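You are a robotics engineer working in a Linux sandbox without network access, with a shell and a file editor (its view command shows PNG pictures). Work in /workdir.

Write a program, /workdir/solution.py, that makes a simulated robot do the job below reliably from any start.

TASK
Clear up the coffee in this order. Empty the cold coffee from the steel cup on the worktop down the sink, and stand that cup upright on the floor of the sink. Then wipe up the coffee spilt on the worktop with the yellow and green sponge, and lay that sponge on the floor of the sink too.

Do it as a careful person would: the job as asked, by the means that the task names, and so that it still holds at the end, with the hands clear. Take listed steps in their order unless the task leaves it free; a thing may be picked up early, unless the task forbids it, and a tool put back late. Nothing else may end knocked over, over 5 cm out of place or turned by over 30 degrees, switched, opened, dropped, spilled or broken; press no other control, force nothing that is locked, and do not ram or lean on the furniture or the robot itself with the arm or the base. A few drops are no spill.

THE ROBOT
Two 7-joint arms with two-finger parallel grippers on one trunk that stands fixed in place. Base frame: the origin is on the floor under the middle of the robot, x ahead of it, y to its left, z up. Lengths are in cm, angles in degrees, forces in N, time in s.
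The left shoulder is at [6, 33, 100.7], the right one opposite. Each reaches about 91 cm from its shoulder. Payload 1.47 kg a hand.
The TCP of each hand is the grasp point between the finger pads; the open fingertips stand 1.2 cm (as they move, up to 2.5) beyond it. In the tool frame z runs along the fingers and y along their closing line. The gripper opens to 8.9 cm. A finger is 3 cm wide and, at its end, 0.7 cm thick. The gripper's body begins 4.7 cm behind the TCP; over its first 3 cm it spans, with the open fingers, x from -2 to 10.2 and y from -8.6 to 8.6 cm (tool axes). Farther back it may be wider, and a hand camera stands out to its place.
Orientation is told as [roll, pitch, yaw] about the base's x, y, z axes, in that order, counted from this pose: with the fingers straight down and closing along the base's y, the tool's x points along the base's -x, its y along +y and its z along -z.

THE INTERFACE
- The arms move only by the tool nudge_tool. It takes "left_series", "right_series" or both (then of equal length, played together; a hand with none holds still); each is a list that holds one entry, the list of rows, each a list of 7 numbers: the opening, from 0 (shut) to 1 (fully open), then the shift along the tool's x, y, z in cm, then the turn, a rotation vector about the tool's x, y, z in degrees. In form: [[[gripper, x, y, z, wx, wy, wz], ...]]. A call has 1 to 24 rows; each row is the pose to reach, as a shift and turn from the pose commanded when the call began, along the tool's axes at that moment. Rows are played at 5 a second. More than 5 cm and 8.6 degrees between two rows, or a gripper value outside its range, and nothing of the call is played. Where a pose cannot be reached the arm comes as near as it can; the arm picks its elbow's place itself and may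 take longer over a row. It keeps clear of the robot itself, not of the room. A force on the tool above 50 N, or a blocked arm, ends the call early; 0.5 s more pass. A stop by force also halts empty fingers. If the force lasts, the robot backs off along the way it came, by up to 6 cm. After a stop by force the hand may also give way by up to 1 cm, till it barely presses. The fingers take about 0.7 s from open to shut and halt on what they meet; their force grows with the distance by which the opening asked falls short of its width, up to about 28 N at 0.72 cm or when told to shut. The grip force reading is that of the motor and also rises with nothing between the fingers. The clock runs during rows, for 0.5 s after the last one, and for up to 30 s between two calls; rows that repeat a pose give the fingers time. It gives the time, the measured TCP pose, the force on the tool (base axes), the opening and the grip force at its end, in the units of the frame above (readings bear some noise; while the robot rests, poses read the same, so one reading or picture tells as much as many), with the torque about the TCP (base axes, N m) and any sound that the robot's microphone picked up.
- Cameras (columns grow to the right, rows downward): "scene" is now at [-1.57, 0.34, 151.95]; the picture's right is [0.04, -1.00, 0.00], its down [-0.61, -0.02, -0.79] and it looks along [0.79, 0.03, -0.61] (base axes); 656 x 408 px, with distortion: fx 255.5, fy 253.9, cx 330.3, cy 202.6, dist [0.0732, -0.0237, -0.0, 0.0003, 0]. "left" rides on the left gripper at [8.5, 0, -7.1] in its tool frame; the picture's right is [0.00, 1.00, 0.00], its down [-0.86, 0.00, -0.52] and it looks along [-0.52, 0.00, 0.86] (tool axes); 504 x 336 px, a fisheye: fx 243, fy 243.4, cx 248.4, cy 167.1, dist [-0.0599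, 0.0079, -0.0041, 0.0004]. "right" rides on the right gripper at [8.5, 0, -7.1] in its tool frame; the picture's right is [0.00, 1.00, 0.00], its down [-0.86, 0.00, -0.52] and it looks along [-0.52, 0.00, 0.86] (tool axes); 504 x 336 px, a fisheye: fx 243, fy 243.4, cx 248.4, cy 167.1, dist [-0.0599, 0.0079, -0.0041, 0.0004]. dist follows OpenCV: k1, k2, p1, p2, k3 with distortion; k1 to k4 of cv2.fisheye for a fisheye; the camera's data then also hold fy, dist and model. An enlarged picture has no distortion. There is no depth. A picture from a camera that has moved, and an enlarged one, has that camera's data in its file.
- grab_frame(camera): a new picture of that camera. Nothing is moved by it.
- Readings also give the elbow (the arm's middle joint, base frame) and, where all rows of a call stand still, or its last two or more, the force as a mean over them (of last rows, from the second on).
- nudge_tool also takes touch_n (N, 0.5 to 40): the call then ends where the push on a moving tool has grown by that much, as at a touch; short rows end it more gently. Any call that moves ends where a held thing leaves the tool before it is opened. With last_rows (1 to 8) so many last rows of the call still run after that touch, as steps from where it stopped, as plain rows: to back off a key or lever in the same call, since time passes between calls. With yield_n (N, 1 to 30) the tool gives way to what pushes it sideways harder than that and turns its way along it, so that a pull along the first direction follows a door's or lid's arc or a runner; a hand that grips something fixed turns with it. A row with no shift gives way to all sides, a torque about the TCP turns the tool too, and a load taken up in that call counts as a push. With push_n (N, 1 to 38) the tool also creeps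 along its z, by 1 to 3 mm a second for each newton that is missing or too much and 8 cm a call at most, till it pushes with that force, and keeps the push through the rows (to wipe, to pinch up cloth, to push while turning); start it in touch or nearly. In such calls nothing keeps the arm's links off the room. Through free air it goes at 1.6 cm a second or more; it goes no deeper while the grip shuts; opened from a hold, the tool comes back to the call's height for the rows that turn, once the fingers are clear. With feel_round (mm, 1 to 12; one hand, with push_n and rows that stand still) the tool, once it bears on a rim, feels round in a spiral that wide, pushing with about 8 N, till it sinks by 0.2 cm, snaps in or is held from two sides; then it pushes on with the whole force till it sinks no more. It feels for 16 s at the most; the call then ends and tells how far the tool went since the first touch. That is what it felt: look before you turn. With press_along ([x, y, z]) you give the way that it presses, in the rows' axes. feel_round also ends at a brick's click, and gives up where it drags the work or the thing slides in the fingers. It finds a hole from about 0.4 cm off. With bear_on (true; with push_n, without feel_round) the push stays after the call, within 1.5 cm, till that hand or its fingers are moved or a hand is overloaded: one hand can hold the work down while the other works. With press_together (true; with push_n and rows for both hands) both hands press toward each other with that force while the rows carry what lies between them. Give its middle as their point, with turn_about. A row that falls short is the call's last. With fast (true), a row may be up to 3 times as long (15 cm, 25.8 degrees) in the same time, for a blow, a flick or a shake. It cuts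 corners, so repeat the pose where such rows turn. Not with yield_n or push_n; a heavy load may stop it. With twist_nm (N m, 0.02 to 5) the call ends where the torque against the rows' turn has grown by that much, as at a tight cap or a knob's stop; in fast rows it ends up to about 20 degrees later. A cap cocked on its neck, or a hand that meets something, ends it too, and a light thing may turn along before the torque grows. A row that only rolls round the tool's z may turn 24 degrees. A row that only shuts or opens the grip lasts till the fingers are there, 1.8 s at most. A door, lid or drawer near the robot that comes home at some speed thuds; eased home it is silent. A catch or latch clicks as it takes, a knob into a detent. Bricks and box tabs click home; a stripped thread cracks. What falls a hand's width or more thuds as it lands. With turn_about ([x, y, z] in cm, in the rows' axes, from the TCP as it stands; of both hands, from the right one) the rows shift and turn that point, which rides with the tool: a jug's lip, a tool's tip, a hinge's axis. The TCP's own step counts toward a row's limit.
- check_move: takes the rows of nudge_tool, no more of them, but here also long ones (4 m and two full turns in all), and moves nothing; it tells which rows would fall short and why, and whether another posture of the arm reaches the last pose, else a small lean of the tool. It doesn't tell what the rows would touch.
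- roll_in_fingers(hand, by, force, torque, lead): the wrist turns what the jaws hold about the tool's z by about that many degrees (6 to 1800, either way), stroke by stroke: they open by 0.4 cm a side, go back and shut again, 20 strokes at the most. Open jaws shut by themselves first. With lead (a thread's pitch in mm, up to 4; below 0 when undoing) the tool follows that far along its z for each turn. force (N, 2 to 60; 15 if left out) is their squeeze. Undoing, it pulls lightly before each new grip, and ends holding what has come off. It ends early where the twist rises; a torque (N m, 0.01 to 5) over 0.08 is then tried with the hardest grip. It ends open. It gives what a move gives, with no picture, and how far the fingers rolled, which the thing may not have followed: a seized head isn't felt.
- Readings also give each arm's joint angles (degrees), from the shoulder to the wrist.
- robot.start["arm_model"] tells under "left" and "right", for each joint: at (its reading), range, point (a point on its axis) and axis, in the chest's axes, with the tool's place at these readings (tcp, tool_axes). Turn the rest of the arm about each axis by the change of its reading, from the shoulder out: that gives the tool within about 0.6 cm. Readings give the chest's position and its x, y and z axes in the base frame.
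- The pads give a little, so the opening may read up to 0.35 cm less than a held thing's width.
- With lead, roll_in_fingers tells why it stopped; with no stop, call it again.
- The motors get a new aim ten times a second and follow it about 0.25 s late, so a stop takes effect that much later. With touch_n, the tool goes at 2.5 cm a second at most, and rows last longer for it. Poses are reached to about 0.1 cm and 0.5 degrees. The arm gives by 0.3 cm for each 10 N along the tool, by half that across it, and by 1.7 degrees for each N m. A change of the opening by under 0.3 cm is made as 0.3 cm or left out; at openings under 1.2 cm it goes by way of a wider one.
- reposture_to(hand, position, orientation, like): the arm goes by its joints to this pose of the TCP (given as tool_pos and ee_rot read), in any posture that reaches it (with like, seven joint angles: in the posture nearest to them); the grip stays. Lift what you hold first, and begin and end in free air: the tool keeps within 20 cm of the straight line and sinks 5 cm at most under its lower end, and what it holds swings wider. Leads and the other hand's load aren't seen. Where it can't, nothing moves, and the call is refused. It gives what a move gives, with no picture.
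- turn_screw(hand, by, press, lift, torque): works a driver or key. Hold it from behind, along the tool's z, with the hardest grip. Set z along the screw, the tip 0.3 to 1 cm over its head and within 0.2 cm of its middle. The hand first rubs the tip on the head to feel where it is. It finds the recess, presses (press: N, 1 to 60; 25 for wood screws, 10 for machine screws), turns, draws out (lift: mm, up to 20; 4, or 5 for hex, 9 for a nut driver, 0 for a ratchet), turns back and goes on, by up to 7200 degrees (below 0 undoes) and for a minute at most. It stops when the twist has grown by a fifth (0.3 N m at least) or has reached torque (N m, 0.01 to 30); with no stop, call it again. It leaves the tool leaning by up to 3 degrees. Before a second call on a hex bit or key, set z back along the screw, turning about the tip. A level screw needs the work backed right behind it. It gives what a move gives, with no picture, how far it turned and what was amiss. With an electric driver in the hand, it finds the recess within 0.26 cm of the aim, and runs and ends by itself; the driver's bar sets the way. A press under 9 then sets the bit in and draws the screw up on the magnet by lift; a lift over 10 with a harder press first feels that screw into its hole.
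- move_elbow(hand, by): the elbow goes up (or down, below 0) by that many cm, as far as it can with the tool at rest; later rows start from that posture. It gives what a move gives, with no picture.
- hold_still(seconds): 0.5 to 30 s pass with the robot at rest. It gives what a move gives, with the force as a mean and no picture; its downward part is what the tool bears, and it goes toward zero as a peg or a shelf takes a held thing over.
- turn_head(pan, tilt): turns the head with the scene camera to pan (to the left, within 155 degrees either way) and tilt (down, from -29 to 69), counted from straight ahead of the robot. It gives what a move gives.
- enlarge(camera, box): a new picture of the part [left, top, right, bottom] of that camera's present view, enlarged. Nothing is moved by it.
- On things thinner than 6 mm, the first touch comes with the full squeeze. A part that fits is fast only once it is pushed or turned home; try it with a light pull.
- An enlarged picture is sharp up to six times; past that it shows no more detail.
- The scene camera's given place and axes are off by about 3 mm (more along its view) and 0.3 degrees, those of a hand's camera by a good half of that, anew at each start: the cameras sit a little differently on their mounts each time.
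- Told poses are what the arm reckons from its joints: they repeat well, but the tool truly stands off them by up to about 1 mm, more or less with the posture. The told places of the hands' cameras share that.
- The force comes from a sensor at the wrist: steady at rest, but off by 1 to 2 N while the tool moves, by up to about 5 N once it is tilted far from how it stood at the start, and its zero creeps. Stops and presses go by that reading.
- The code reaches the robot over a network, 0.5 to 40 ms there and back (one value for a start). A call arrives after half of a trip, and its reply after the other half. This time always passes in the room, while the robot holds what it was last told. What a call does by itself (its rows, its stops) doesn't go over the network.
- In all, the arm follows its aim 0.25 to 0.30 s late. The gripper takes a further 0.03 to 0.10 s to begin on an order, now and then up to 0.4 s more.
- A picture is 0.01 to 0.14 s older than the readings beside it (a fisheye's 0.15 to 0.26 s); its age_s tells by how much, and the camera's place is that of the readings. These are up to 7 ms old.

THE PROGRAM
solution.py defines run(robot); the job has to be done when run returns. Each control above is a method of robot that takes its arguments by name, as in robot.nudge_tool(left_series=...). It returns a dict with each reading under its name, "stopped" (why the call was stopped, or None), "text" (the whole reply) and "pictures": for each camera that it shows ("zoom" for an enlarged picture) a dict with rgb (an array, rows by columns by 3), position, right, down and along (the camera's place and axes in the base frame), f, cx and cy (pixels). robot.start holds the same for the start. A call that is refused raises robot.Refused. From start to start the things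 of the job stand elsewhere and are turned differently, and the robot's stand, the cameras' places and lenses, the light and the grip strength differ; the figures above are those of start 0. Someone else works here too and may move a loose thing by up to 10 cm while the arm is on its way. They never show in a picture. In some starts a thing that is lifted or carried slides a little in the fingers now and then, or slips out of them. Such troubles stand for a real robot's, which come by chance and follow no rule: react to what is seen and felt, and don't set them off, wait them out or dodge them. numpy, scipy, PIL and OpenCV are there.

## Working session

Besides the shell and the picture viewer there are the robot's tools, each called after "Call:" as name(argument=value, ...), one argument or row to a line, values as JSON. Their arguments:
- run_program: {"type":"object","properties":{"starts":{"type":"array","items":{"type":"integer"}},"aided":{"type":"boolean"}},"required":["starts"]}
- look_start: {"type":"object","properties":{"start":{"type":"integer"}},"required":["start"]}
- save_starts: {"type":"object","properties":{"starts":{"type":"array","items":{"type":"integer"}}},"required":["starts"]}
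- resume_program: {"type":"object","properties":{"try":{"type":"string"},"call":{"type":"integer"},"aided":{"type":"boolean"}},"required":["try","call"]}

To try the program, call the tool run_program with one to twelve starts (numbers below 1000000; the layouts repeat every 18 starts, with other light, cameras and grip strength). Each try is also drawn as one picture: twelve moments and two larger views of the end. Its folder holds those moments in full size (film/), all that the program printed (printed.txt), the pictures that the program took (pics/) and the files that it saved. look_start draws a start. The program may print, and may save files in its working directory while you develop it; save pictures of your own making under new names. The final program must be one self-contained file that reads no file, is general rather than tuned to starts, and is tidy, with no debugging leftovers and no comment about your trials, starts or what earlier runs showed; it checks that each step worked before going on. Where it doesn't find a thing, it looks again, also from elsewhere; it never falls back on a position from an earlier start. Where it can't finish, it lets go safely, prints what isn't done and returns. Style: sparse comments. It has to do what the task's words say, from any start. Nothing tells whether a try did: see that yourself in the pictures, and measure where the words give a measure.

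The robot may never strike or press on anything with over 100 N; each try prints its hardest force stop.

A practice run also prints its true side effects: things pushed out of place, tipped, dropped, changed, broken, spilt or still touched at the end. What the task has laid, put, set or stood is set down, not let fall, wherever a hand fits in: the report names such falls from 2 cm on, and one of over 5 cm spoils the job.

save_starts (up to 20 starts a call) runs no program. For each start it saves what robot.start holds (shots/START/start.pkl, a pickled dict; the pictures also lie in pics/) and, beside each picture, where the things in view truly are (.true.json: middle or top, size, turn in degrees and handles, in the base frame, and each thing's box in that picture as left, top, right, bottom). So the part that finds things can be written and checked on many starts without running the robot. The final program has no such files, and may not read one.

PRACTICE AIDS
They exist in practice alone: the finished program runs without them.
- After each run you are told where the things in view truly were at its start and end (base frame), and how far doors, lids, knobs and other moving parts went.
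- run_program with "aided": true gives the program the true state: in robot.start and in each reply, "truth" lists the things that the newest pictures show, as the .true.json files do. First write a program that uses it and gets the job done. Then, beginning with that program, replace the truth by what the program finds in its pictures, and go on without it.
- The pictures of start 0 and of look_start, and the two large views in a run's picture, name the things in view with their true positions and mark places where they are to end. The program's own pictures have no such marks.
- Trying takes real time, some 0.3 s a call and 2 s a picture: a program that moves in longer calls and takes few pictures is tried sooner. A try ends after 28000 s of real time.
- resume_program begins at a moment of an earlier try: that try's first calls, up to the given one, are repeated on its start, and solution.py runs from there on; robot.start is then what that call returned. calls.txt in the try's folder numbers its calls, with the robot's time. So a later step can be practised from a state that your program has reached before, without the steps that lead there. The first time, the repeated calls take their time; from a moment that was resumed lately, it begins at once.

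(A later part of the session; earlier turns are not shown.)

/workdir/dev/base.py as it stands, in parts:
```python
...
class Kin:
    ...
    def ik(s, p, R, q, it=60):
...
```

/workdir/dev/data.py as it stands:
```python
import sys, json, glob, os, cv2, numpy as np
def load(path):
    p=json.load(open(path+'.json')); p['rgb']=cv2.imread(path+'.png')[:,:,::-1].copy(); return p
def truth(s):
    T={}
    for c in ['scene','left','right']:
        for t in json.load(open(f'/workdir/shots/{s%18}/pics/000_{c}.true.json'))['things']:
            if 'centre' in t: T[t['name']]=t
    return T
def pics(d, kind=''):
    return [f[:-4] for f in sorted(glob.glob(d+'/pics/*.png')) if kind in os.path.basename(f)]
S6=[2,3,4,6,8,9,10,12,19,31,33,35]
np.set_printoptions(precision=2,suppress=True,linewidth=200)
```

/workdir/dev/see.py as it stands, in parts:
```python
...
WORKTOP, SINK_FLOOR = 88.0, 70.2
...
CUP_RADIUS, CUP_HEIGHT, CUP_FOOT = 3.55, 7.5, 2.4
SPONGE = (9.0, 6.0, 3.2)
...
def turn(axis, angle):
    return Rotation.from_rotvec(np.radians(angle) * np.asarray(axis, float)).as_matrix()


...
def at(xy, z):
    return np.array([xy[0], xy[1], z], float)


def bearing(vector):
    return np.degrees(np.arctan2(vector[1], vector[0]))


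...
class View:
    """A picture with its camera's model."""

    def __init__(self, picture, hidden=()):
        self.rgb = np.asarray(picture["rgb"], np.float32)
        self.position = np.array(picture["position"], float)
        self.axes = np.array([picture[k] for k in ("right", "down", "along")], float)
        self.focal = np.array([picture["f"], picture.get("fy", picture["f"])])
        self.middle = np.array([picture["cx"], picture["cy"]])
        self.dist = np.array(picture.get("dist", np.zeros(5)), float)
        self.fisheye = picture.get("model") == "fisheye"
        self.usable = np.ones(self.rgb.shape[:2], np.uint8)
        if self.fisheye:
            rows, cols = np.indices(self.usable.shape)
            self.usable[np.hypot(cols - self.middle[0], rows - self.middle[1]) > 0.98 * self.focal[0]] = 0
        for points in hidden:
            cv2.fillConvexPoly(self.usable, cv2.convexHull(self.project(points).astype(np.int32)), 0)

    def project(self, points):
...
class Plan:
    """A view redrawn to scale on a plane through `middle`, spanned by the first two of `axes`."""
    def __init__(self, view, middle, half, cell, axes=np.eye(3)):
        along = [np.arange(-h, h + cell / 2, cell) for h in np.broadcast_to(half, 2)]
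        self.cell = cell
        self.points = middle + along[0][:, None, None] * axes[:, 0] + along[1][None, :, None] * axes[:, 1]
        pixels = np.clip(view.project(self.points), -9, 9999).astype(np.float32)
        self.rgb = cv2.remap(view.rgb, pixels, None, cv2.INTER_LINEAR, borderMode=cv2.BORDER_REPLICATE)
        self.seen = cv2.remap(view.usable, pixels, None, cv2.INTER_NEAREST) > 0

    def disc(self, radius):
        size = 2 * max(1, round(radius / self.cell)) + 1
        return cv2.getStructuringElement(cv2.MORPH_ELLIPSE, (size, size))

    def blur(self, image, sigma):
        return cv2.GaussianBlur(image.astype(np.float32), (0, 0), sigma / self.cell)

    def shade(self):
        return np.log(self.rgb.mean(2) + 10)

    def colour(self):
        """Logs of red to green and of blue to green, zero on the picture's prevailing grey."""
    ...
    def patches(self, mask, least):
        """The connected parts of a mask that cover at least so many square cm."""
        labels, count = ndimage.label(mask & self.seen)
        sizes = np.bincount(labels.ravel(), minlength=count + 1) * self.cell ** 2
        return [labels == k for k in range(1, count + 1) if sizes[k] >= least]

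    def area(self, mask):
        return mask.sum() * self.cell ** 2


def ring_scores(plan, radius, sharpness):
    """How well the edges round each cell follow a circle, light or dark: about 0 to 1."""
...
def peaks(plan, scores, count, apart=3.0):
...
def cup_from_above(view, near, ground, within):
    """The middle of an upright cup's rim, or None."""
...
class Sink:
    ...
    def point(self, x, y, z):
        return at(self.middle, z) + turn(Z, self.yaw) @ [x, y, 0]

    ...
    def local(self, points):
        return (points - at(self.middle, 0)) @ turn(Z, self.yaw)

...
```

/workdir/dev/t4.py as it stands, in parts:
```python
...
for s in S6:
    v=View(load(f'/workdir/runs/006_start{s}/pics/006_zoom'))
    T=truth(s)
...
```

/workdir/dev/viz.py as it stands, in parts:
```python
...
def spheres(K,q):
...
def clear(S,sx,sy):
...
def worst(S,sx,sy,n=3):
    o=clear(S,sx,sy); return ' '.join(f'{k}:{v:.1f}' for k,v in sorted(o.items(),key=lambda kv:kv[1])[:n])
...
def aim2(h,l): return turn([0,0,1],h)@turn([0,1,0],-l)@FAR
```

View /workdir/v/a.png

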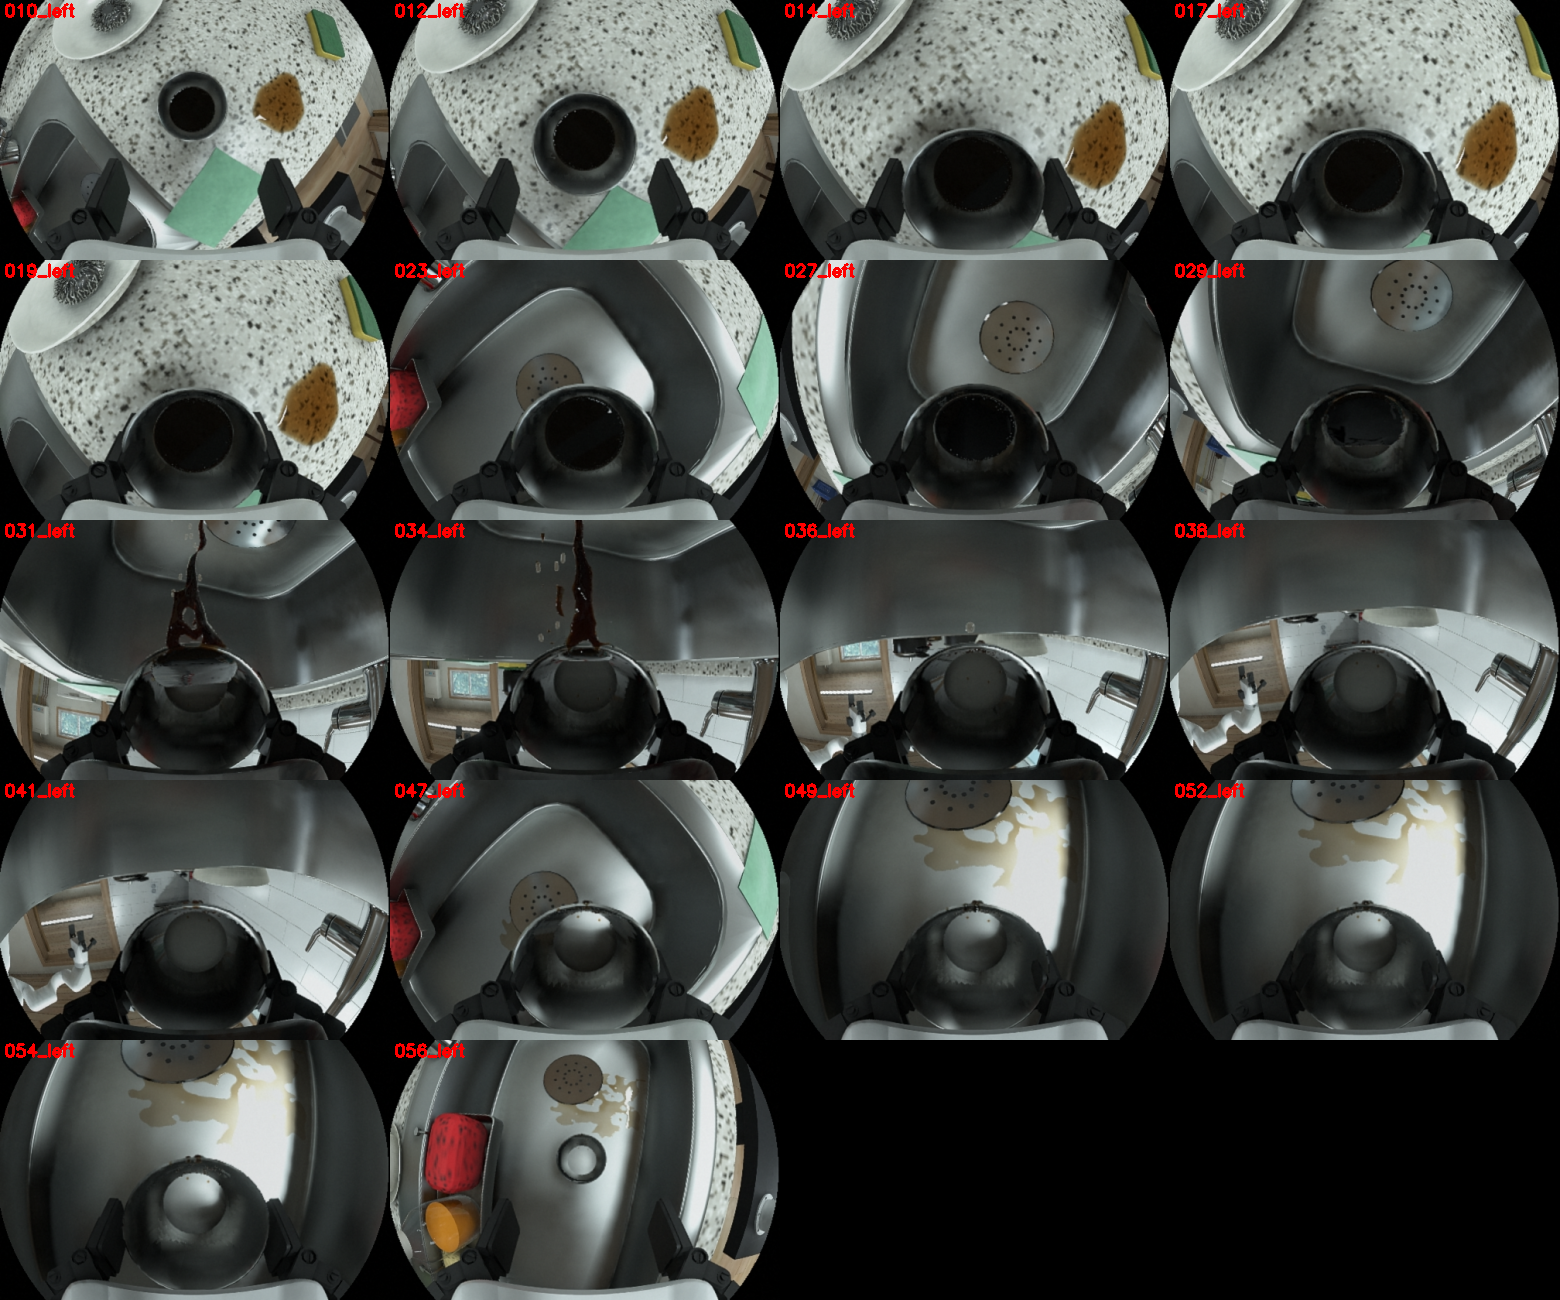

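```bash
cd /workdir/dev; cat > plan2.py <<'E'
from viz import *
from data import truth
np.set_printoptions(precision=1,suppress=True,linewidth=200)
s=pickle.load(open('/workdir/shots/0/start.pkl','rb')); K=Kin(s,'left'); KR=Kin(s,'right')
print({k:(v if k!='arm_model' and k!='pictures' and k!='text' else '..') for k,v in s.items()})
for i in range(18):
    T=truth(i); import json
    th=json.load(open(f'/workdir/shots/{i}/pics/000_scene.true.json'))['things']
    sk=np.array(T['kitchen sink']['centre'][:2]); c=np.array(T['steel cup']['centre'][:2]); sp=np.array(T['sponge']['centre'][:2]); rg=np.array(T['green rag']['centre'][:2])
    print(i,sk,'cup',c-sk,round(np.hypot(*(c-[6,33])),1),round(np.hypot(*(c-[6,-33])),1),'sponge',sp-sk,round(np.hypot(*(sp-[6,-33])),1),'rag',rg-sk,'lay',round(np.hypot(*(sk+[-8,-22]-[6,-33])),1))
E
python3 plan2.py
```

```text
{'stopped': None, 'text': '..', 'clock': 0.0, 'left_tool_pos': [37.4, 11.67, 118.32], 'left_ee_rot': [0.0, 0.1, 0.0], 'left_force': [0.0, 0.0, 0.0], 'left_ft_torque': [0.0, 0.0, 0.0], 'left_opening': 8.88, 'left_grip_force': 0.0, 'left_joint angles': [59.3, -16.0, -19.7, 96.4, -5.3, 98.7, -140.5], 'left_elbow': [5.81, 36.7, 130.21], 'right_tool_pos': [33.52, -20.45, 122.65], 'right_ee_rot': [0.2, -0.3, 0.3], 'right_force': [0.0, 0.0, 0.0], 'right_ft_torque': [0.0, 0.0, 0.0], 'right_opening': 8.88, 'right_grip_force': 0.0, 'right_joint angles': [76.0, -31.9, -29.2, 96.6, -16.1, 110.8, -135.7], 'right_elbow': [5.68, -44.91, 128.01], 'chest position': [0.01, -0.0, 100.68], 'chest axes': [[1.0, -0.0002, 0.0], [0.0002, 1.0, 0.0], [0.0, 0.0, 1.0]], 'head pan, tilt': [2.3, 37.9], 'pictures': '..', 'arm_model': '..'}
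0 [66.5 28.5] cup [ -3.  -50.6] 79.6 58.5 sponge [ -9.5 -80.1] 54.3 rag [-15.5 -43.6] lay 65.7
1 [66.5 28.5] cup [  2.3 -42.7] 78.6 65.6 sponge [ -7.1 -81. ] 56.8 rag [-15.5 -43.6] lay 65.7
2 [66.5 23.5] cup [ 20.6 -35.4] 92.7 83.8 sponge [ -1.8 -74.1] 61.3 rag [-15.5 -43.6] lay 62.8
3 [71.5 28.5] cup [ -0.4 -47.5] 83.3 66.6 sponge [ -4.6 -81.8] 64.2 rag [-15.5 -43.6] lay 69.8
4 [66.5 33.5] cup [ -2.7 -41.7] 71.0 62.9 sponge [  0.9 -84.1] 63.9 rag [-15.5 -43.6] lay 68.8Traceback (most recent call last):
  File "/workdir/dev/plan2.py", line 9, in <module>
    sk=np.array(T['kitchen sink']['centre'][:2]); c=np.array(T['steel cup']['centre'][:2]); sp=np.array(T['sponge']['centre'][:2]); rg=np.array(T['green rag']['centre'][:2])
                                                                                                                                                ~^^^^^^^^^^^^^
KeyError: 'green rag'
```

```bash
cd /workdir/dev; sed -i "s/T\['green rag'\]\['centre'\]/T.get('green rag',T['sponge'])['centre']/; /^print({k/d" plan2.py; python3 plan2.py
```

```text
0 [66.5 28.5] cup [ -3.  -50.6] 79.6 58.5 sponge [ -9.5 -80.1] 54.3 rag [-15.5 -43.6] lay 65.7
1 [66.5 28.5] cup [  2.3 -42.7] 78.6 65.6 sponge [ -7.1 -81. ] 56.8 rag [-15.5 -43.6] lay 65.7
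2 [66.5 23.5] cup [ 20.6 -35.4] 92.7 83.8 sponge [ -1.8 -74.1] 61.3 rag [-15.5 -43.6] lay 62.8
3 [71.5 28.5] cup [ -0.4 -47.5] 83.3 66.6 sponge [ -4.6 -81.8] 64.2 rag [-15.5 -43.6] lay 69.8
4 [66.5 33.5] cup [ -2.7 -41.7] 71.0 62.9 sponge [  0.9 -84.1] 63.9 rag [-15.5 -43.6] lay 68.8
5 [66.5 28.5] cup [  1.3 -55.2] 85.9 62.1 sponge [  4.8 -72.4] 66.2 rag [  4.8 -72.4] lay 65.7
6 [66.5 28.5] cup [ -1.7 -37. ] 72.0 63.7 sponge [  1.6 -65.6] 62.2 rag [-15.5 -43.6] lay 65.7
7 [66.5 23.5] cup [  2.5 -50.3] 86.9 63.3 sponge [ -3.4 -75.8] 60.3 rag [ -3.4 -75.8] lay 62.8
8 [66.5 23.5] cup [  2.1 -56.8] 91.2 62.6 sponge [ -8.7 -80.8] 57.2 rag [-15.5 -43.6] lay 62.8
9 [66.5 23.5] cup [ -0.9 -38.2] 76.3 62.3 sponge [ -1.  -75.6] 62.5 rag [-15.5 -43.6] lay 62.8
10 [61.5 28.5] cup [  3.2 -50.1] 80.2 59.8 sponge [-15.1 -73.2] 42.1 rag [-15.5 -43.6] lay 61.8
11 [66.5 28.5] cup [ -0.8 -46.3] 78.4 61.6 sponge [ -5.2 -79.3] 58.1 rag [-15.5 -43.6] lay 65.7
12 [71.5 23.5] cup [  1.  -49.4] 88.8 66.9 sponge [  5.2 -71.8] 72.3 rag [-15.5 -43.6] lay 67.1
13 [66.5 28.5] cup [  2.2 -42.8] 78.5 65.4 sponge [  0.7 -66.6] 61.4 rag [-15.5 -43.6] lay 65.7
14 [66.5 23.5] cup [  0. -40.] 78.2 62.7 sponge [ -4.5 -78.9] 60.3 rag [-15.5 -43.6] lay 62.8
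15 [66.5 33.5] cup [ -2.1 -49.1] 76.0 60.9 sponge [-13.2 -76. ] 48.2 rag [-15.5 -43.6] lay 68.8
16 [61.5 33.5] cup [ -1.8 -49.9] 73.0 56.2 sponge [  0.8 -67.8] 56.3 rag [-15.5 -43.6] lay 65.1
17 [61.5 33.5] cup [  0.4 -52.3] 76.2 57.7 sponge [-13.8 -80.6] 44.0 rag [-15.5 -43.6] lay 65.1
```

```bash
cd /workdir/dev; cat > plan3.py <<'E'
from viz import *
np.set_printoptions(precision=0,suppress=True,linewidth=200)
s=pickle.load(open('/workdir/shots/0/start.pkl','rb')); K=Kin(s,'left'); KR=Kin(s,'right')
SK=[(66.5,28.5),(71.5,23.5),(61.5,33.5),(71.5,33.5),(61.5,23.5)]
def ev(K,path,q0,verbose=True):
  for sx,sy in SK:
    q=np.array(q0,float); print('SINK',sx,sy)
    for x,y,z,h,l in path:
        p=np.array([sx+x,sy+y,z]); q,e=K.ik(p,aim2(h,l),q)
        print('  ',(x,y,z,round(h),round(l)),q,round(e,1),worst(spheres(K,q),sx,sy))
if __name__=='__main__':
  path=[(-5,-33,95.5,-35,30),(-6,-23,95.5,-35,30),(-6,-23,91,-35,30)]+[(-6,-23,91,-35+145*t,30*(1-t)**2) for t in (.25,.5,.75,1)]+[(-4,-25,87,110,-25),(-1.5,-25,86.5,110,-45),(0,-24.5,87.5,110,-60),(0,-24,90,110,-75),(0,-24,91,110,-82)]
  ev(K,path,[30,20,0,70,0,60,0.])
E
python3 plan3.py
```

```text
SINK 66.5 28.5
   (-5, -33, 95.5, -35, 30) [ 32.  21.   2. 103.  -0.  25.  -1.] 0.0 finger/top:7.6 knuckle/top:10.9 hand/top:11.0
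   (-6, -23, 95.5, -35, 30) [ 21.  11.   5. 118.   9.  22. -17.] 0.0 knuckle/spout:8.4 finger/top:9.0 hand/spout:10.0
   (-6, -23, 91, -35, 30) [ 21.  15.   6. 120.  11.  15. -18.] 0.0 finger/top:6.4 knuckle/top:7.2 hand/top:7.9
   (-6, -23, 91, 1, 17) [ 40.  21. -13. 105.  -6.  40.  35.] 0.0 finger/top:5.6 knuckle/top:8.0 hand/top:9.2
   (-6, -23, 91, 38, 8) [ 43.  28. -17.  90.   1.  59.  65.] 0.0 finger/top:6.5 knuckle/top:8.6 cam/spout:9.6
   (-6, -23, 91, 74, 2) [ 44.  32. -21.  85.  10.  66.  95.] 0.0 finger/top:5.1 knuckle/top:8.0 wrist+1/spout:8.1
   (-6, -23, 91, 110, 0) [ 47.  33. -27.  85.  16.  66. 128.] 0.0 finger/top:5.1 wrist+1/spout:8.1 knuckle/top:8.1
   (-4, -25, 87, 110, -25) [ 37.  29. -16. 101.  41.  40. 105.] 0.0 hand/spout:4.3 knuckle/top:4.9 finger/top:6.2
   (-1.5, -25, 86.5, 110, -45) [ 22.  31.  -2. 103.  71.  36.  74.] 0.0 hand/spout:3.7 knuckle/top:5.5 finger/top:6.2
   (0, -24.5, 87.5, 110, -60) [ 12.  33.   4. 103.  89.  43.  54.] 0.0 wrist-1/spout:3.6 knuckle/top:6.5 finger/top:6.7
   (0, -24, 90, 110, -75) [  5.  33.   7. 105. 101.  55.  41.] 0.0 wrist-1/spout:4.5 wrist+1/top:6.0 knuckle/top:6.6
   (0, -24, 91, 110, -82) [  2.  35.   9. 106. 106.  62.  37.] 0.0 wrist+1/top:4.8 hand/top:5.6 wrist-1/spout:5.9
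SINK 71.5 23.5
   (-5, -33, 95.5, -35, 30) [34. 35.  2. 82. -2. 33.  1.] 0.0 finger/top:7.6 knuckle/top:10.9 hand/top:11.0
   (-6, -23, 95.5, -35, 30) [ 24.  23.   5. 101.   4.  27. -10.] 0.0 knuckle/spout:8.4 finger/top:9.0 hand/spout:10.0
   (-6, -23, 91, -35, 30) [ 24.  26.   5. 104.   4.  20. -11.] 0.0 finger/top:6.4 knuckle/top:7.2 hand/top:7.9
   (-6, -23, 91, 1, 17) [ 41.  34. -13.  85.  -2.  47.  34.] 0.0 finger/top:5.6 knuckle/top:8.0 hand/top:9.2
   (-6, -23, 91, 38, 8) [ 42.  45. -18.  65.   6.  69.  64.] 0.0 finger/top:6.5 knuckle/top:8.6 cam/spout:9.6
   (-6, -23, 91, 74, 2) [ 41.  50. -22.  56.  15.  78.  96.] 0.0 finger/top:5.1 wrist+1/spout:7.9 knuckle/top:8.0
   (-6, -23, 91, 110, 0) [ 43.  50. -27.  57.  21.  78. 130.] 0.0 finger/top:5.1 wrist+1/spout:7.7 knuckle/top:8.1
   (-4, -25, 87, 110, -25) [ 38.  41. -17.  81.  40.  46. 111.] 0.0 hand/spout:4.3 knuckle/top:4.9 finger/top:6.2
   (-1.5, -25, 86.5, 110, -45) [24. 42. -2. 86. 64. 37. 84.] 0.0 hand/spout:3.7 knuckle/top:5.5 finger/top:6.2
   (0, -24.5, 87.5, 110, -60) [13. 43.  8. 86. 82. 39. 64.] 0.0 wrist-1/spout:5.1 wrist+1/top:6.1 knuckle/top:6.5
   (0, -24, 90, 110, -75) [ 5. 44. 15. 89. 96. 47. 47.] 0.0 wrist+1/top:5.1 wrist-1/spout:5.3 knuckle/top:6.6
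   (0, -24, 91, 110, -82) [  2.  45.  17.  90. 101.  52.  41.] 0.0 wrist+1/top:4.1 hand/top:5.6 wrist-1/spout:6.4
SINK 61.5 33.5
   (-5, -33, 95.5, -35, 30) [ 31.   9.   2. 120.   3.  21.  -5.] 0.0 finger/top:7.6 knuckle/top:10.9 hand/top:11.0
   (-6, -23, 95.5, -35, 30) [ 22.  -1.   2. 132.  16.  20. -25.] 0.0 knuckle/spout:8.4 finger/top:9.0 hand/spout:10.0
   (-6, -23, 91, -35, 30) [ 23.   4.   2. 134.  22.  13. -30.] 0.0 finger/top:6.4 knuckle/top:7.2 hand/top:7.9
   (-6, -23, 91, 1, 17) [ 33.   8.  -6. 122. -12.  36.  36.] 0.0 finger/top:5.6 knuckle/top:8.0 hand/top:9.2
   (-6, -23, 91, 38, 8) [ 35.  15.  -9. 109.  -6.  53.  67.] 0.0 finger/top:6.5 knuckle/top:8.6 wrist+1/spout:9.3
   (-6, -23, 91, 74, 2) [ 36.  18. -12. 105.   2.  59.  97.] 0.0 finger/top:5.1 wrist+1/spout:7.7 knuckle/top:8.0
   (-6, -23, 91, 110, 0) [ 39.  18. -16. 105.   6.  58. 131.] 0.0 finger/top:5.1 wrist+1/spout:7.6 knuckle/top:8.1
   (-4, -25, 87, 110, -25) [ 28.  17.  -7. 117.  38.  35. 101.] 0.0 hand/spout:4.3 knuckle/top:4.9 finger/top:6.2
   (-1.5, -25, 86.5, 110, -45) [ 15.  21.   2. 117.  73.  36.  66.] 0.0 hand/spout:3.7 knuckle/top:5.5 finger/top:6.2
   (0, -24.5, 87.5, 110, -60) [  6.  24.   5. 116.  90.  47.  48.] 0.0 wrist-1/spout:2.5 knuckle/top:6.5 finger/top:6.7
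   (0, -24, 90, 110, -75) [ -0.  25.   6. 118. 100.  61.  37.] 0.0 wrist-1/spout:4.0 knuckle/top:6.6 wrist+1/top:6.7
   (0, -24, 91, 110, -82) [ -2.  27.   7. 119. 104.  68.  33.] 0.0 wrist+1/top:5.4 wrist-1/spout:5.6 hand/top:5.6
SINK 71.5 33.5
   (-5, -33, 95.5, -35, 30) [ 26.  24.   2.  98.   6.  28. -12.] 0.0 finger/top:7.6 knuckle/top:10.9 hand/top:11.0
   (-6, -23, 95.5, -35, 30) [ 14.  16.   6. 111.  14.  25. -27.] 0.0 knuckle/spout:8.4 finger/top:9.0 hand/spout:10.0
   (-6, -23, 91, -35, 30) [ 14.  20.   7. 113.  16.  19. -30.] 0.0 finger/top:6.4 knuckle/top:7.2 hand/top:7.9
   (-6, -23, 91, 1, 17) [ 35.  25. -14.  99.  -1.  41.  25.] 0.0 finger/top:5.6 knuckle/top:8.0 hand/top:9.2
   (-6, -23, 91, 38, 8) [ 38.  34. -20.  83.   5.  61.  57.] 0.0 finger/top:6.5 knuckle/top:8.6 cam/spout:9.6
   (-6, -23, 91, 74, 2) [ 38.  38. -24.  76.  14.  69.  87.] 0.0 finger/top:5.1 knuckle/top:8.0 cam/spout:8.6
   (-6, -23, 91, 110, 0) [ 41.  39. -30.  76.  19.  70. 120.] 0.0 finger/top:5.1 knuckle/top:8.1 hand/spout:9.2
   (-4, -25, 87, 110, -25) [ 31.  35. -18.  92.  43.  47. 100.] 0.0 hand/spout:4.3 knuckle/top:4.9 finger/top:6.2
   (-1.5, -25, 86.5, 110, -45) [18. 37. -6. 93. 67. 44. 75.] 0.0 hand/spout:3.7 knuckle/top:5.5 finger/top:6.2
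   (0, -24.5, 87.5, 110, -60) [ 8. 39.  0. 92. 82. 50. 59.] 0.0 wrist-1/spout:4.3 knuckle/top:6.5 finger/top:6.7
   (0, -24, 90, 110, -75) [ 1. 40.  5. 94. 94. 60. 47.] 0.0 wrist+1/top:5.1 wrist-1/spout:5.2 knuckle/top:6.6
   (0, -24, 91, 110, -82) [-2. 42.  7. 95. 98. 65. 43.] 0.0 wrist+1/top:3.9 hand/top:5.6 wrist-1/spout:6.5
SINK 61.5 23.5
   (-5, -33, 95.5, -35, 30) [ 39.  19.   2. 106.  -8.  25.  11.] 0.0 finger/top:7.6 knuckle/top:10.9 hand/top:11.0
   (-6, -23, 95.5, -35, 30) [ 30.   7.   4. 122.   1.  20.  -3.] 0.0 knuckle/spout:8.4 finger/top:9.0 hand/spout:10.0
   (-6, -23, 91, -35, 30) [ 30.  12.   4. 125.   1.  13.  -3.] 0.0 finger/top:6.4 knuckle/top:7.2 hand/top:7.9
   (-6, -23, 91, 1, 17) [ 45.  18. -10. 109. -11.  41.  45.] 0.0 finger/top:5.6 knuckle/top:8.0 hand/top:9.2
   (-6, -23, 91, 38, 8) [ 47.  25. -13.  95.  -2.  59.  73.] 0.0 finger/top:6.5 wrist+1/spout:8.3 knuckle/top:8.6
   (-6, -23, 91, 74, 2) [ 48.  28. -17.  90.   7.  64. 103.] 0.0 finger/top:5.1 wrist+1/spout:6.8 knuckle/top:8.0
   (-6, -23, 91, 110, 0) [ 52.  28. -23.  91.  12.  63. 136.] 0.0 finger/top:5.1 wrist+1/spout:6.7 knuckle/top:8.1
   (-4, -25, 87, 110, -25) [ 41.  24. -12. 108.  38.  34. 112.] 0.0 hand/spout:4.3 knuckle/top:4.9 finger/top:6.2
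   (-1.5, -25, 86.5, 110, -45) [ 24.  26.   4. 109.  74.  28.  74.] 0.0 hand/spout:3.7 knuckle/top:5.5 finger/top:6.2
   (0, -24.5, 87.5, 110, -60) [ 15.  28.   9. 110.  96.  37.  50.] 0.0 wrist-1/spout:2.8 knuckle/top:6.5 finger/top:6.7
   (0, -24, 90, 110, -75) [  8.  28.  11. 113. 109.  51.  36.] 0.0 wrist-1/spout:3.9 knuckle/top:6.6 wrist+1/top:6.9
   (0, -24, 91, 110, -82) [  6.  30.  12. 114. 113.  58.  31.] 0.0 wrist-1/spout:5.4 hand/top:5.6 wrist+1/top:5.7
```

```bash
cd /workdir/dev; cat > plan4.py <<'E'
from plan3 import *
import itertools
def score(x,y,h,l):
    worstc=99; j4=999; who=''
    for sx,sy in SK:
        q=np.array([35,30,0,70,0,60,0.])
        for z in (94,88,82,77,73):
            p=np.array([sx+x,sy+y,z]); q,e=KR.ik(p,aim2(h,l),q)
            o=clear(spheres(KR,q),sx,sy); o={k:v for k,v in o.items() if not (k=='finger/top' or (z<80 and k in('knuckle/top','cam/top') and False))}
            k=min(o,key=o.get)
            if o[k]<worstc: worstc,who=o[k],(k,z,sx,sy)
            j4=min(j4,q[3] if e<0.3 else 0)
    return round(worstc,1),who,round(j4)
for x,y,h,l in itertools.product((-8,-7,-6),(-22,-20),(10,40,70),(0,8,15)):
    print(x,y,h,l,score(x,y,h,l))
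E
python3 plan4.py
```

```text
-8 -22 10 0 (np.float64(0.9), ('box/top', 73, 71.5, 33.5), 0)
-8 -22 10 8 (np.float64(-0.9), ('box/top', 73, 71.5, 33.5), 37)
-8 -22 10 15 (np.float64(-4.2), ('box/top', 73, 71.5, 33.5), 59)
-8 -22 40 0 (np.float64(1.7), ('knuckle/top', 82, 71.5, 33.5), 0)
-8 -22 40 8 (np.float64(0.6), ('box/top', 73, 71.5, 33.5), 42)
-8 -22 40 15 (np.float64(-0.7), ('box/top', 73, 71.5, 33.5), 63)
-8 -22 70 0 (np.float64(-0.2), ('knuckle/top', 82, 71.5, 33.5), 0)
-8 -22 70 8 (np.float64(-0.3), ('knuckle/top', 77, 71.5, 33.5), 35)
-8 -22 70 15 (np.float64(-0.6), ('knuckle/top', 82, 71.5, 33.5), 58)
-8 -20 10 0 (np.float64(-0.2), ('box/top', 73, 71.5, 33.5), 0)
-8 -20 10 8 (np.float64(-0.9), ('box/top', 73, 71.5, 23.5), 0)
-8 -20 10 15 (np.float64(-4.2), ('box/top', 73, 71.5, 33.5), 51)
-8 -20 40 0 (np.float64(0.8), ('knuckle/top', 82, 71.5, 33.5), 0)
-8 -20 40 8 (np.float64(0.6), ('box/top', 73, 71.5, 33.5), 23)
-8 -20 40 15 (np.float64(-0.7), ('box/top', 73, 71.5, 33.5), 57)
-8 -20 70 0 (np.float64(-1.1), ('knuckle/top', 82, 71.5, 33.5), 0)
-8 -20 70 8 (np.float64(-0.3), ('knuckle/top', 73, 71.5, 33.5), 0)
-8 -20 70 15 (np.float64(-0.6), ('knuckle/top', 82, 71.5, 33.5), 50)
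-7 -22 10 0 (np.float64(1.2), ('box/top', 73, 71.5, 33.5), 0)
-7 -22 10 8 (np.float64(0.1), ('box/top', 73, 71.5, 33.5), 23)
-7 -22 10 15 (np.float64(-1.6), ('box/top', 73, 71.5, 33.5), 55)
-7 -22 40 0 (np.float64(2.1), ('knuckle/top', 82, 71.5, 33.5), 0)
-7 -22 40 8 (np.float64(1.6), ('box/top', 73, 71.5, 33.5), 31)
-7 -22 40 15 (np.float64(0.3), ('box/top', 73, 71.5, 33.5), 59)
-7 -22 70 0 (np.float64(0.1), ('knuckle/top', 82, 71.5, 33.5), 0)
-7 -22 70 8 (np.float64(0.7), ('knuckle/top', 77, 71.5, 33.5), 23)
-7 -22 70 15 (np.float64(0.4), ('knuckle/top', 82, 71.5, 33.5), 53)
-7 -20 10 0 (np.float64(0.3), ('box/top', 73, 71.5, 33.5), 0)
-7 -20 10 8 (np.float64(0.1), ('box/top', 73, 71.5, 33.5), 0)
-7 -20 10 15 (np.float64(-1.6), ('box/top', 73, 71.5, 33.5), 45)
-7 -20 40 0 (np.float64(1.4), ('box/top', 73, 71.5, 33.5), 0)
-7 -20 40 8 (np.float64(1.6), ('box/top', 73, 71.5, 33.5), 0)
-7 -20 40 15 (np.float64(0.3), ('box/top', 73, 71.5, 33.5), 52)
-7 -20 70 0 (np.float64(-0.5), ('knuckle/top', 82, 71.5, 33.5), 0)
-7 -20 70 8 (np.float64(0.7), ('knuckle/top', 77, 71.5, 33.5), 0)
-7 -20 70 15 (np.float64(0.4), ('knuckle/top', 82, 71.5, 33.5), 43)
-6 -22 10 0 (np.float64(1.5), ('box/top', 73, 71.5, 33.5), 0)
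-6 -22 10 8 (np.float64(1.1), ('box/top', 73, 71.5, 33.5), 0)
-6 -22 10 15 (np.float64(-0.6), ('box/top', 73, 71.5, 33.5), 49)
-6 -22 40 0 (np.float64(2.6), ('knuckle/top', 82, 71.5, 33.5), 0)
-6 -22 40 8 (np.float64(2.6), ('box/top', 73, 71.5, 23.5), 0)
-6 -22 40 15 (np.float64(1.3), ('box/top', 73, 71.5, 33.5), 55)
-6 -22 70 0 (np.float64(0.7), ('knuckle/top', 82, 71.5, 33.5), 0)
-6 -22 70 8 (np.float64(1.7), ('knuckle/top', 77, 71.5, 33.5), 0)
-6 -22 70 15 (np.float64(1.4), ('knuckle/top', 82, 71.5, 33.5), 46)
-6 -20 10 0 (np.float64(0.7), ('box/top', 73, 71.5, 33.5), 0)
-6 -20 10 8 (np.float64(0.9), ('box/top', 73, 71.5, 33.5), 0)
-6 -20 10 15 (np.float64(-0.6), ('box/top', 73, 71.5, 33.5), 37)
-6 -20 40 0 (np.float64(1.8), ('box/top', 73, 71.5, 33.5), 0)
-6 -20 40 8 (np.float64(2.6), ('box/top', 73, 71.5, 33.5), 0)
-6 -20 40 15 (np.float64(1.3), ('box/top', 73, 71.5, 33.5), 46)
-6 -20 70 0 (np.float64(0.0), ('knuckle/top', 82, 71.5, 33.5), 0)
-6 -20 70 8 (np.float64(1.5), ('knuckle/top', 82, 71.5, 33.5), 0)
-6 -20 70 15 (np.float64(1.4), ('knuckle/top', 82, 71.5, 33.5), 33)
```

```bash
cd /workdir/dev; cat > plan4.py <<'E'
from plan3 import *
import itertools
SK=[(66.5,28.5),(71.5,28.5),(66.5,33.5),(71.5,33.5),(61.5,23.5)]
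def score(x,y,h,l):
    out=[]
    for sx,sy in SK:
        worstc=99; j4=999; who=''
        q=np.array([35,30,0,70,0,60,0.])
        for z in (94,88,82,77,73):
            p=np.array([sx+x,sy+y,z]); q,e=KR.ik(p,aim2(h,l),q)
            o=clear(spheres(KR,q),sx,sy); o={k:v for k,v in o.items() if not (k=='finger/top')}
            k=min(o,key=o.get)
            if o[k]<worstc: worstc,who=o[k],k
            j4=min(j4,q[3] if e<0.3 else 0)
        out.append(f'{worstc:.1f} {who} {j4:.0f}')
    return out
for c in [(-6.5,-22,30,0),(-7,-23,30,0),(-6,-23,30,0),(-6,-23,35,8),(-5.5,-22.5,40,8),(-5.5,-23,40,15),(-4.5,-23,40,15),(-4.5,-23,50,15),(-4,-22.5,45,22)]:
    print(c,score(*c))
E
python3 plan4.py
```

```text
(-6.5, -22, 30, 0) ['3.2 box/top 58', '3.3 box/top 0', '3.2 box/top 23', '1.9 box/top 0', '3.2 box/top 86']
(-7, -23, 30, 0) ['2.7 box/top 63', '2.7 box/top 23', '2.7 box/top 43', '2.4 box/top 0', '2.7 box/top 89']
(-6, -23, 30, 0) ['3.3 knuckle/top 59', '3.5 knuckle/top 0', '3.3 knuckle/top 32', '2.5 knuckle/top 0', '3.3 knuckle/top 87']
(-6, -23, 35, 8) ['2.2 box/top 76', '2.2 box/top 56', '2.2 box/top 62', '2.2 box/top 23', '2.2 box/top 98']
(-5.5, -22.5, 40, 8) ['3.1 box/top 73', '3.1 box/top 52', '3.1 box/top 59', '3.1 box/top -0', '3.1 box/top 96']
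(-5.5, -23, 40, 15) ['1.4 box/top 85', '1.4 box/top 70', '1.4 box/top 75', '1.4 box/top 56', '1.4 box/top 105']
(-4.5, -23, 40, 15) ['1.9 fore/top 83', '1.9 fore/top 66', '1.9 fore/top 72', '1.9 fore/top 50', '1.9 fore/top 103']
(-4.5, -23, 50, 15) ['2.0 box/top 82', '2.0 box/top 65', '1.9 fore/top 71', '2.0 fore/top 49', '2.0 box/top 103']
(-4, -22.5, 45, 22) ['0.2 fore/top 90', '0.1 wrist-1/top 75', '0.1 fore/top 80', '0.1 fore/top 63', '0.1 wrist-1/top 109']
```

```bash
cd /workdir/dev; cat > t5.py <<'E'
from see import *
from data import *
ims=[]
fs=['004_start0/pics/076_right','004_start0/pics/086_right','005_start0/pics/095_right','005_start0/pics/103_right','005_start0/pics/123_right','004_start0/pics/087_scene','005_start0/pics/124_scene','006_start3/pics/014_right']
for f in fs:
    v=View(load('/workdir/runs/'+f))
    pl=Plan(v,np.array([55.3,-33.5,88.]),(12,14),0.1)
    r,b=pl.colour()
    sh=pl.shade(); light=(sh>pl.blur(sh,1.0))&pl.seen&(r>-0.1)
    t=pl.blur((r-b)*light,0.6)/np.maximum(pl.blur(light,0.6),1e-3)
    c=t[90:150,110:170]
    print(f,np.percentile(c,[5,50,95]).round(3),np.percentile(t[200:,:],[5,50,95,100]).round(3),np.percentile(t[60:180,200:240],[5,50,95,100]).round(3))
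    im=np.hstack([pl.rgb,np.dstack([np.clip(128+t*1000,0,255)]*3)])[::-1,::-1]
    ims.append(im)
cv2.imwrite('/workdir/v/a.png',np.vstack([np.hstack(ims[i:i+2]) for i in range(0,8,2)])[:,:,::-1].astype(np.uint8))
E
python3 t5.py
```

```text
004_start0/pics/076_right [0.13 1.22 1.35] [-0.01 -0.    0.01  0.03] [-0.01 -0.    0.    0.03]
004_start0/pics/086_right [0.04 0.07 0.08] [-0.01 -0.    0.01  0.02] [-0.01 -0.01  0.01  0.05]
005_start0/pics/095_right [0.02 0.04 0.05] [-0.01 -0.    0.01  0.02] [-0.01 -0.01  0.01  0.03]
005_start0/pics/103_right [-0.01 -0.    0.01] [-0.    0.    0.01  0.03] [-0.01 -0.    0.    0.  ]
005_start0/pics/123_right [-0.02 -0.01  0.  ] [-0.    0.    0.01  0.03] [-0.01 -0.    0.    0.01]
004_start0/pics/087_scene [0.07 0.08 0.08] [-0.01 -0.01  0.04  0.14] [-0.02 -0.01  0.01  0.04]
005_start0/pics/124_scene [-0.01 -0.   -0.  ] [-0.01 -0.    0.05  0.2 ] [-0.02 -0.01 -0.   -0.  ]
006_start3/pics/014_right [-0.    0.01  1.06] [-0.01 -0.    0.04  0.14] [-0.    0.01  0.02  0.03]
```

View /workdir/v/a.png

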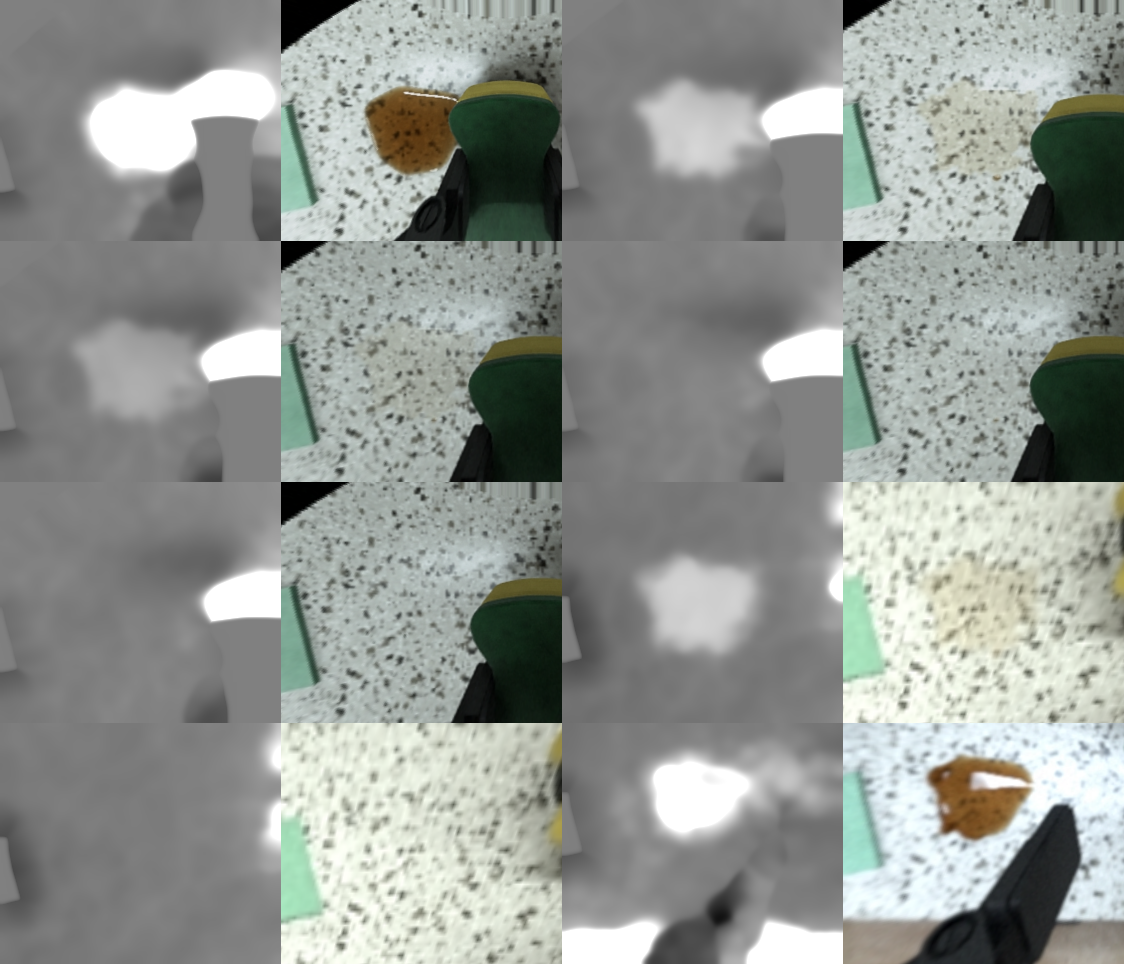

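```bash
cd /workdir/dev; python3 - <<'E'
import pickle,numpy as np
s=pickle.load(open('/workdir/shots/0/start.pkl','rb'))
print(s['arm_model']['right']['range'], s['arm_model']['left']['range'])
p=open('p1_geom.py').read()
p=p.replace("def __init__(self, picture, hidden=()):","def __init__(self, picture):")
p=p.replace("""        for points in hidden:
            cv2.fillConvexPoly(self.usable, cv2.convexHull(self.project(points).astype(np.int32)), 0)
""","")
open('p1_geom.py','w').write(p)
E
cat > p3_see.py <<'E'


def holds_coffee(view, foot):
    """Whether the inside of the upright cup with this foot is as dark as coffee."""
    inside = Plan(view, foot + 0.5 * Z, 1.1, 0.1)
    print("inside", np.percentile(inside.rgb.mean(2), [10, 50, 80]).round(), np.median(view.rgb))  # DBG
    return np.percentile(inside.rgb.mean(2), 80) < 25


def find_sponge(view, near, ground, within):
    """The sponge as x, y, the height it lies on and the heading of its length, or None."""
    plan = Plan(view, at(near, ground + SPONGE[2]), np.add(within, 6), 0.12)
    red, blue = plan.colour()
    shade = plan.blur(plan.shade(), 0.15)
    green = (red < -0.16) & (blue < -0.07)
    yellow = (np.abs(red - 0.1) < 0.17) & (blue < -0.4)
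    dark = shade < np.median(shade[plan.seen]) - 0.15 if plan.seen.any() else green
    for mask in (green & dark, green, yellow):
        found = []
        for patch in plan.patches(cv2.morphologyEx(mask.astype(np.uint8), cv2.MORPH_OPEN, plan.disc(0.4)) > 0, 30):
            middle, size, heading = cv2.minAreaRect(plan.points[patch][:, :2].astype(np.float32))
            misfit = np.abs(np.sort(size)[::-1] - SPONGE[:2]).max()
            if misfit < 1.6 and plan.area(patch) > 0.75 * size[0] * size[1]:
                found.append((misfit, (*middle, ground, heading + (90 if size[0] < size[1] else 0))))
        if found:
            return np.array(min(found)[1])
    return None


def find_spills(view, sink):
    """The puddles of coffee on the worktop right of the sink, each as its points."""
    plan = Plan(view, sink.point(0, -62, WORKTOP), (22.5, 27), 0.2, turn(Z, sink.yaw))
    red, blue = plan.colour()
    brown = (red > 0.23) & (blue < -0.15)
    return [plan.points[patch] for patch in plan.patches(brown, 1.5)
            if np.median(blue[patch]) < -0.48 and not (patch[-1].any() or patch[:, 0].any())]


def find_film(view, spill):
    """The points on and round a spill where the worktop is still tinted by coffee."""
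    low, high = spill.min(0), spill.max(0)
    plan = Plan(view, (low + high) / 2, (high - low)[:2] / 2 + 7, 0.1)
    red, blue = plan.colour()
    shade = plan.shade()
    clear = plan.seen & (shade > plan.blur(shade, 1.0)) & (plan.rgb.max(2) < 252) & (red > -0.08)
    close = np.all((plan.points > low - 2.5) & (plan.points < high + 2.5), axis=2)
    tint = plan.blur((red - blue) * (clear & close), 0.5) / np.maximum(plan.blur(clear & close, 0.5), 0.15)
    if (clear & ~close).any():
        tint -= np.median((red - blue)[clear & ~close])
    print("film", np.percentile(tint[close], [5, 50, 95, 99, 100]).round(3))  # DBG
    return plan.points[sum(plan.patches(close & (tint > 0.028), 1.0), np.zeros(close.shape)) > 0]


def is_bare(view, spot, radius):
    plan = Plan(view, at(spot, WORKTOP), 12, 0.2)
    close = np.linalg.norm(plan.points - at(spot, WORKTOP), axis=2) < radius
    return np.mean(np.hypot(*plan.colour())[close] > 0.18) < 0.05
E
cat p1_geom.py p2_see.py p3_see.py > see.py; cat > t6.py <<'E'
from see import *
from data import *
def sp_truth(T):
    sp=T['sponge']; k=np.array(sp['corners'])[:,:2]; e=max(k[1]-k[0],k[2]-k[1],key=np.linalg.norm); return np.array(sp['centre'][:2]),bearing(e)
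def rep(f,T,near,within,g=88):
    v=View(load(f)); c,h=sp_truth(T); s=find_sponge(v,near if near is not None else c,g,within)
    return None if s is None else (s[:2]-c, round((s[3]-h+90)%180-90,1))
for s in S6:
    T=truth(s); sink=Sink(np.array(T['kitchen sink']['centre']),0); f=f'/workdir/runs/006_start{s}/pics/006_zoom'
    v=View(load(f)); sp=find_spills(v,sink)
    print(s,rep(f,T,sink.point(0,-66,0),(18,24)),[(sink.local(p).min(0)[:2],sink.local(p).max(0)[:2]) for p in sp],[is_bare(v,sink.point(x,-43,0),3.4) for x in (-2,-6,-9)])
    for f in pics(f'/workdir/runs/006_start{s}','014_right'): print('   hand',rep(f,T,None,12),[(sink.local(p).min(0)[:2],sink.local(p).max(0)[:2]) for p in find_spills(View(load(f)),sink)])
T=truth(0)
for n in ('061','063','066'): print(n,rep(f'/workdir/runs/004_start0/pics/{n}_right',T,None,12))
print(find_sponge(View(load('/workdir/runs/005_start0/pics/133_right')),np.array([58.5,6]),70.2,8))
print(cup_from_above(View(load('/workdir/runs/004_start0/pics/056_left')),np.array([61.7,28.5,0]),70.2,8))
v=View(load('/workdir/runs/004_start0/pics/056_left')); pl=Plan(v,np.array([61.7,28.5,77.7]),12,0.08); print(peaks(pl,ring_scores(pl,CUP_RADIUS,0.1),3))
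for n,p in (('019',(63.5,-22.1,95.4)),('023',(60.5,8.6,92)),('047',(59.5,8.5,91)),('049',(61.7,28.5,77.5)),('056',(61.7,28.5,75.7))):
    holds_coffee(View(load(f'/workdir/runs/004_start0/pics/{n}_left')),np.array(p)-5.5*Z)
sink=Sink(np.array([66.5,28.5]),0); sp=find_spills(View(load('/workdir/runs/004_start0/pics/005_scene')),sink); print([(p.min(0),p.max(0)) for p in sp])
for f in ('004_start0/pics/087_scene','005_start0/pics/124_scene','005_start0/pics/135_scene'):
    p=find_film(View(load('/workdir/runs/'+f)),sp[0]); print(len(p)/100, (p.min(0),p.max(0)) if len(p) else '')
E
python3 t6.py
```

```text
[[-175.0, 175.0], [-116.0, 118.0], [-175.0, 175.0], [-3.0, 181.0], [-175.0, 175.0], [-95.0, 178.0], [-175.0, 175.0]] [[-175.0, 175.0], [-116.0, 118.0], [-175.0, 175.0], [-3.0, 181.0], [-175.0, 175.0], [-95.0, 178.0], [-175.0, 175.0]]
2 (array([-0.3 ,  0.32]), np.float64(-0.2)) [(array([-15.7, -66.4]), array([ -7.9, -56.4]))] [np.True_, np.True_, np.False_]
   hand (array([0.28, 0.16]), np.float64(-0.1)) [(array([-14.5, -66. ]), array([ -9.1, -56. ]))]
3 (array([0.17, 0.62]), np.float64(-0.4)) [(array([-15.3, -66. ]), array([ -7.5, -56. ]))] [np.True_, np.True_, np.False_]
   hand (array([ 0.16, -0.1 ]), np.float64(0.3)) [(array([-15.5, -66.2]), array([ -7.9, -56.8]))]
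4 (array([-0.3 ,  0.35]), np.float64(0.4)) [(array([-15.9, -66.4]), array([ -8.1, -56.4]))] [np.True_, np.True_, np.False_]
6 (array([-0.63,  0.59]), np.float64(0.2)) [(array([-15.7, -66.2]), array([ -8.1, -57.2]))] [np.True_, np.True_, np.False_]
8 (array([-0.96,  0.99]), np.float64(0.3)) [(array([-16.3, -66. ]), array([ -8.7, -56.8]))] [np.True_, np.True_, np.False_]
   hand (array([ 0.15, -0.14]), np.float64(-0.6)) [(array([-15.5, -66.4]), array([ -7.9, -57.2]))]
9 (array([-0.63,  0.07]), np.float64(-0.0)) [(array([-16.1, -66.6]), array([ -8.3, -56.6]))] [np.True_, np.True_, np.False_]
10 (array([-0.31,  0.39]), np.float64(0.3)) [(array([-15.7, -66.4]), array([ -8.1, -57.2]))] [np.True_, np.True_, np.False_]
12 (array([-0.67,  0.19]), np.float64(0.2)) [(array([-15.9, -66.6]), array([ -8.3, -57.4]))] [np.True_, np.True_, np.False_]
   hand (array([ 0.01, -0.32]), np.float64(0.1)) [(array([-15.7, -66.8]), array([ -8.5, -59.4]))]
19 (array([-1.04,  0.87]), np.float64(-0.1)) [(array([-16.5, -66. ]), array([ -8.7, -56. ]))] [np.True_, np.True_, np.False_]
31 (array([-0.94,  0.12]), np.float64(-0.4)) [(array([-16.1, -66.6]), array([ -8.5, -57.4]))] [np.True_, np.True_, np.False_]
33 (array([-0.68,  0.11]), np.float64(0.2)) [(array([-16.1, -66.8]), array([ -8.5, -57.6]))] [np.True_, np.True_, np.False_]
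35 (array([-0.41,  1.09]), np.float64(-0.2)) [(array([-15.9, -65.6]), array([ -8.3, -56.4]))] [np.True_, np.True_, np.False_]
061 (array([ 0.15, -0.16]), np.float64(0.2))
063 (array([ 0.04, -0.01]), np.float64(0.2))
066 (array([-0.04, -0.04]), np.float64(0.8))
[58.83  5.87 70.2   9.78]
[61.31 27.79 77.7 ]
[(0.7927886247634888, array([61.3 , 27.78, 77.7 ])), (0.34877127408981323, array([65.22, 16.5 , 77.7 ])), (0.2714887857437134, array([57.78, 33.86, 77.7 ]))]
inside [6. 7. 8.] 126.0
inside [5. 8. 9.] 50.0
inside [27. 33. 47.] 49.0
inside [45. 56. 63.] 45.0
inside [148. 168. 182.] 65.0
[(array([ 51.4, -37.9,  88. ]), array([ 58.6, -29.1,  88. ]))]
film [-0.    0.04  0.09  0.09  0.09]
94.49 (array([ 49.9, -39.3,  88. ]), array([ 60.1, -27. ,  88. ]))
film [-0.01 -0.    0.01  0.01  0.01]
0.0 
film [-0.    0.01  0.01  0.01  0.01]
0.0 
```

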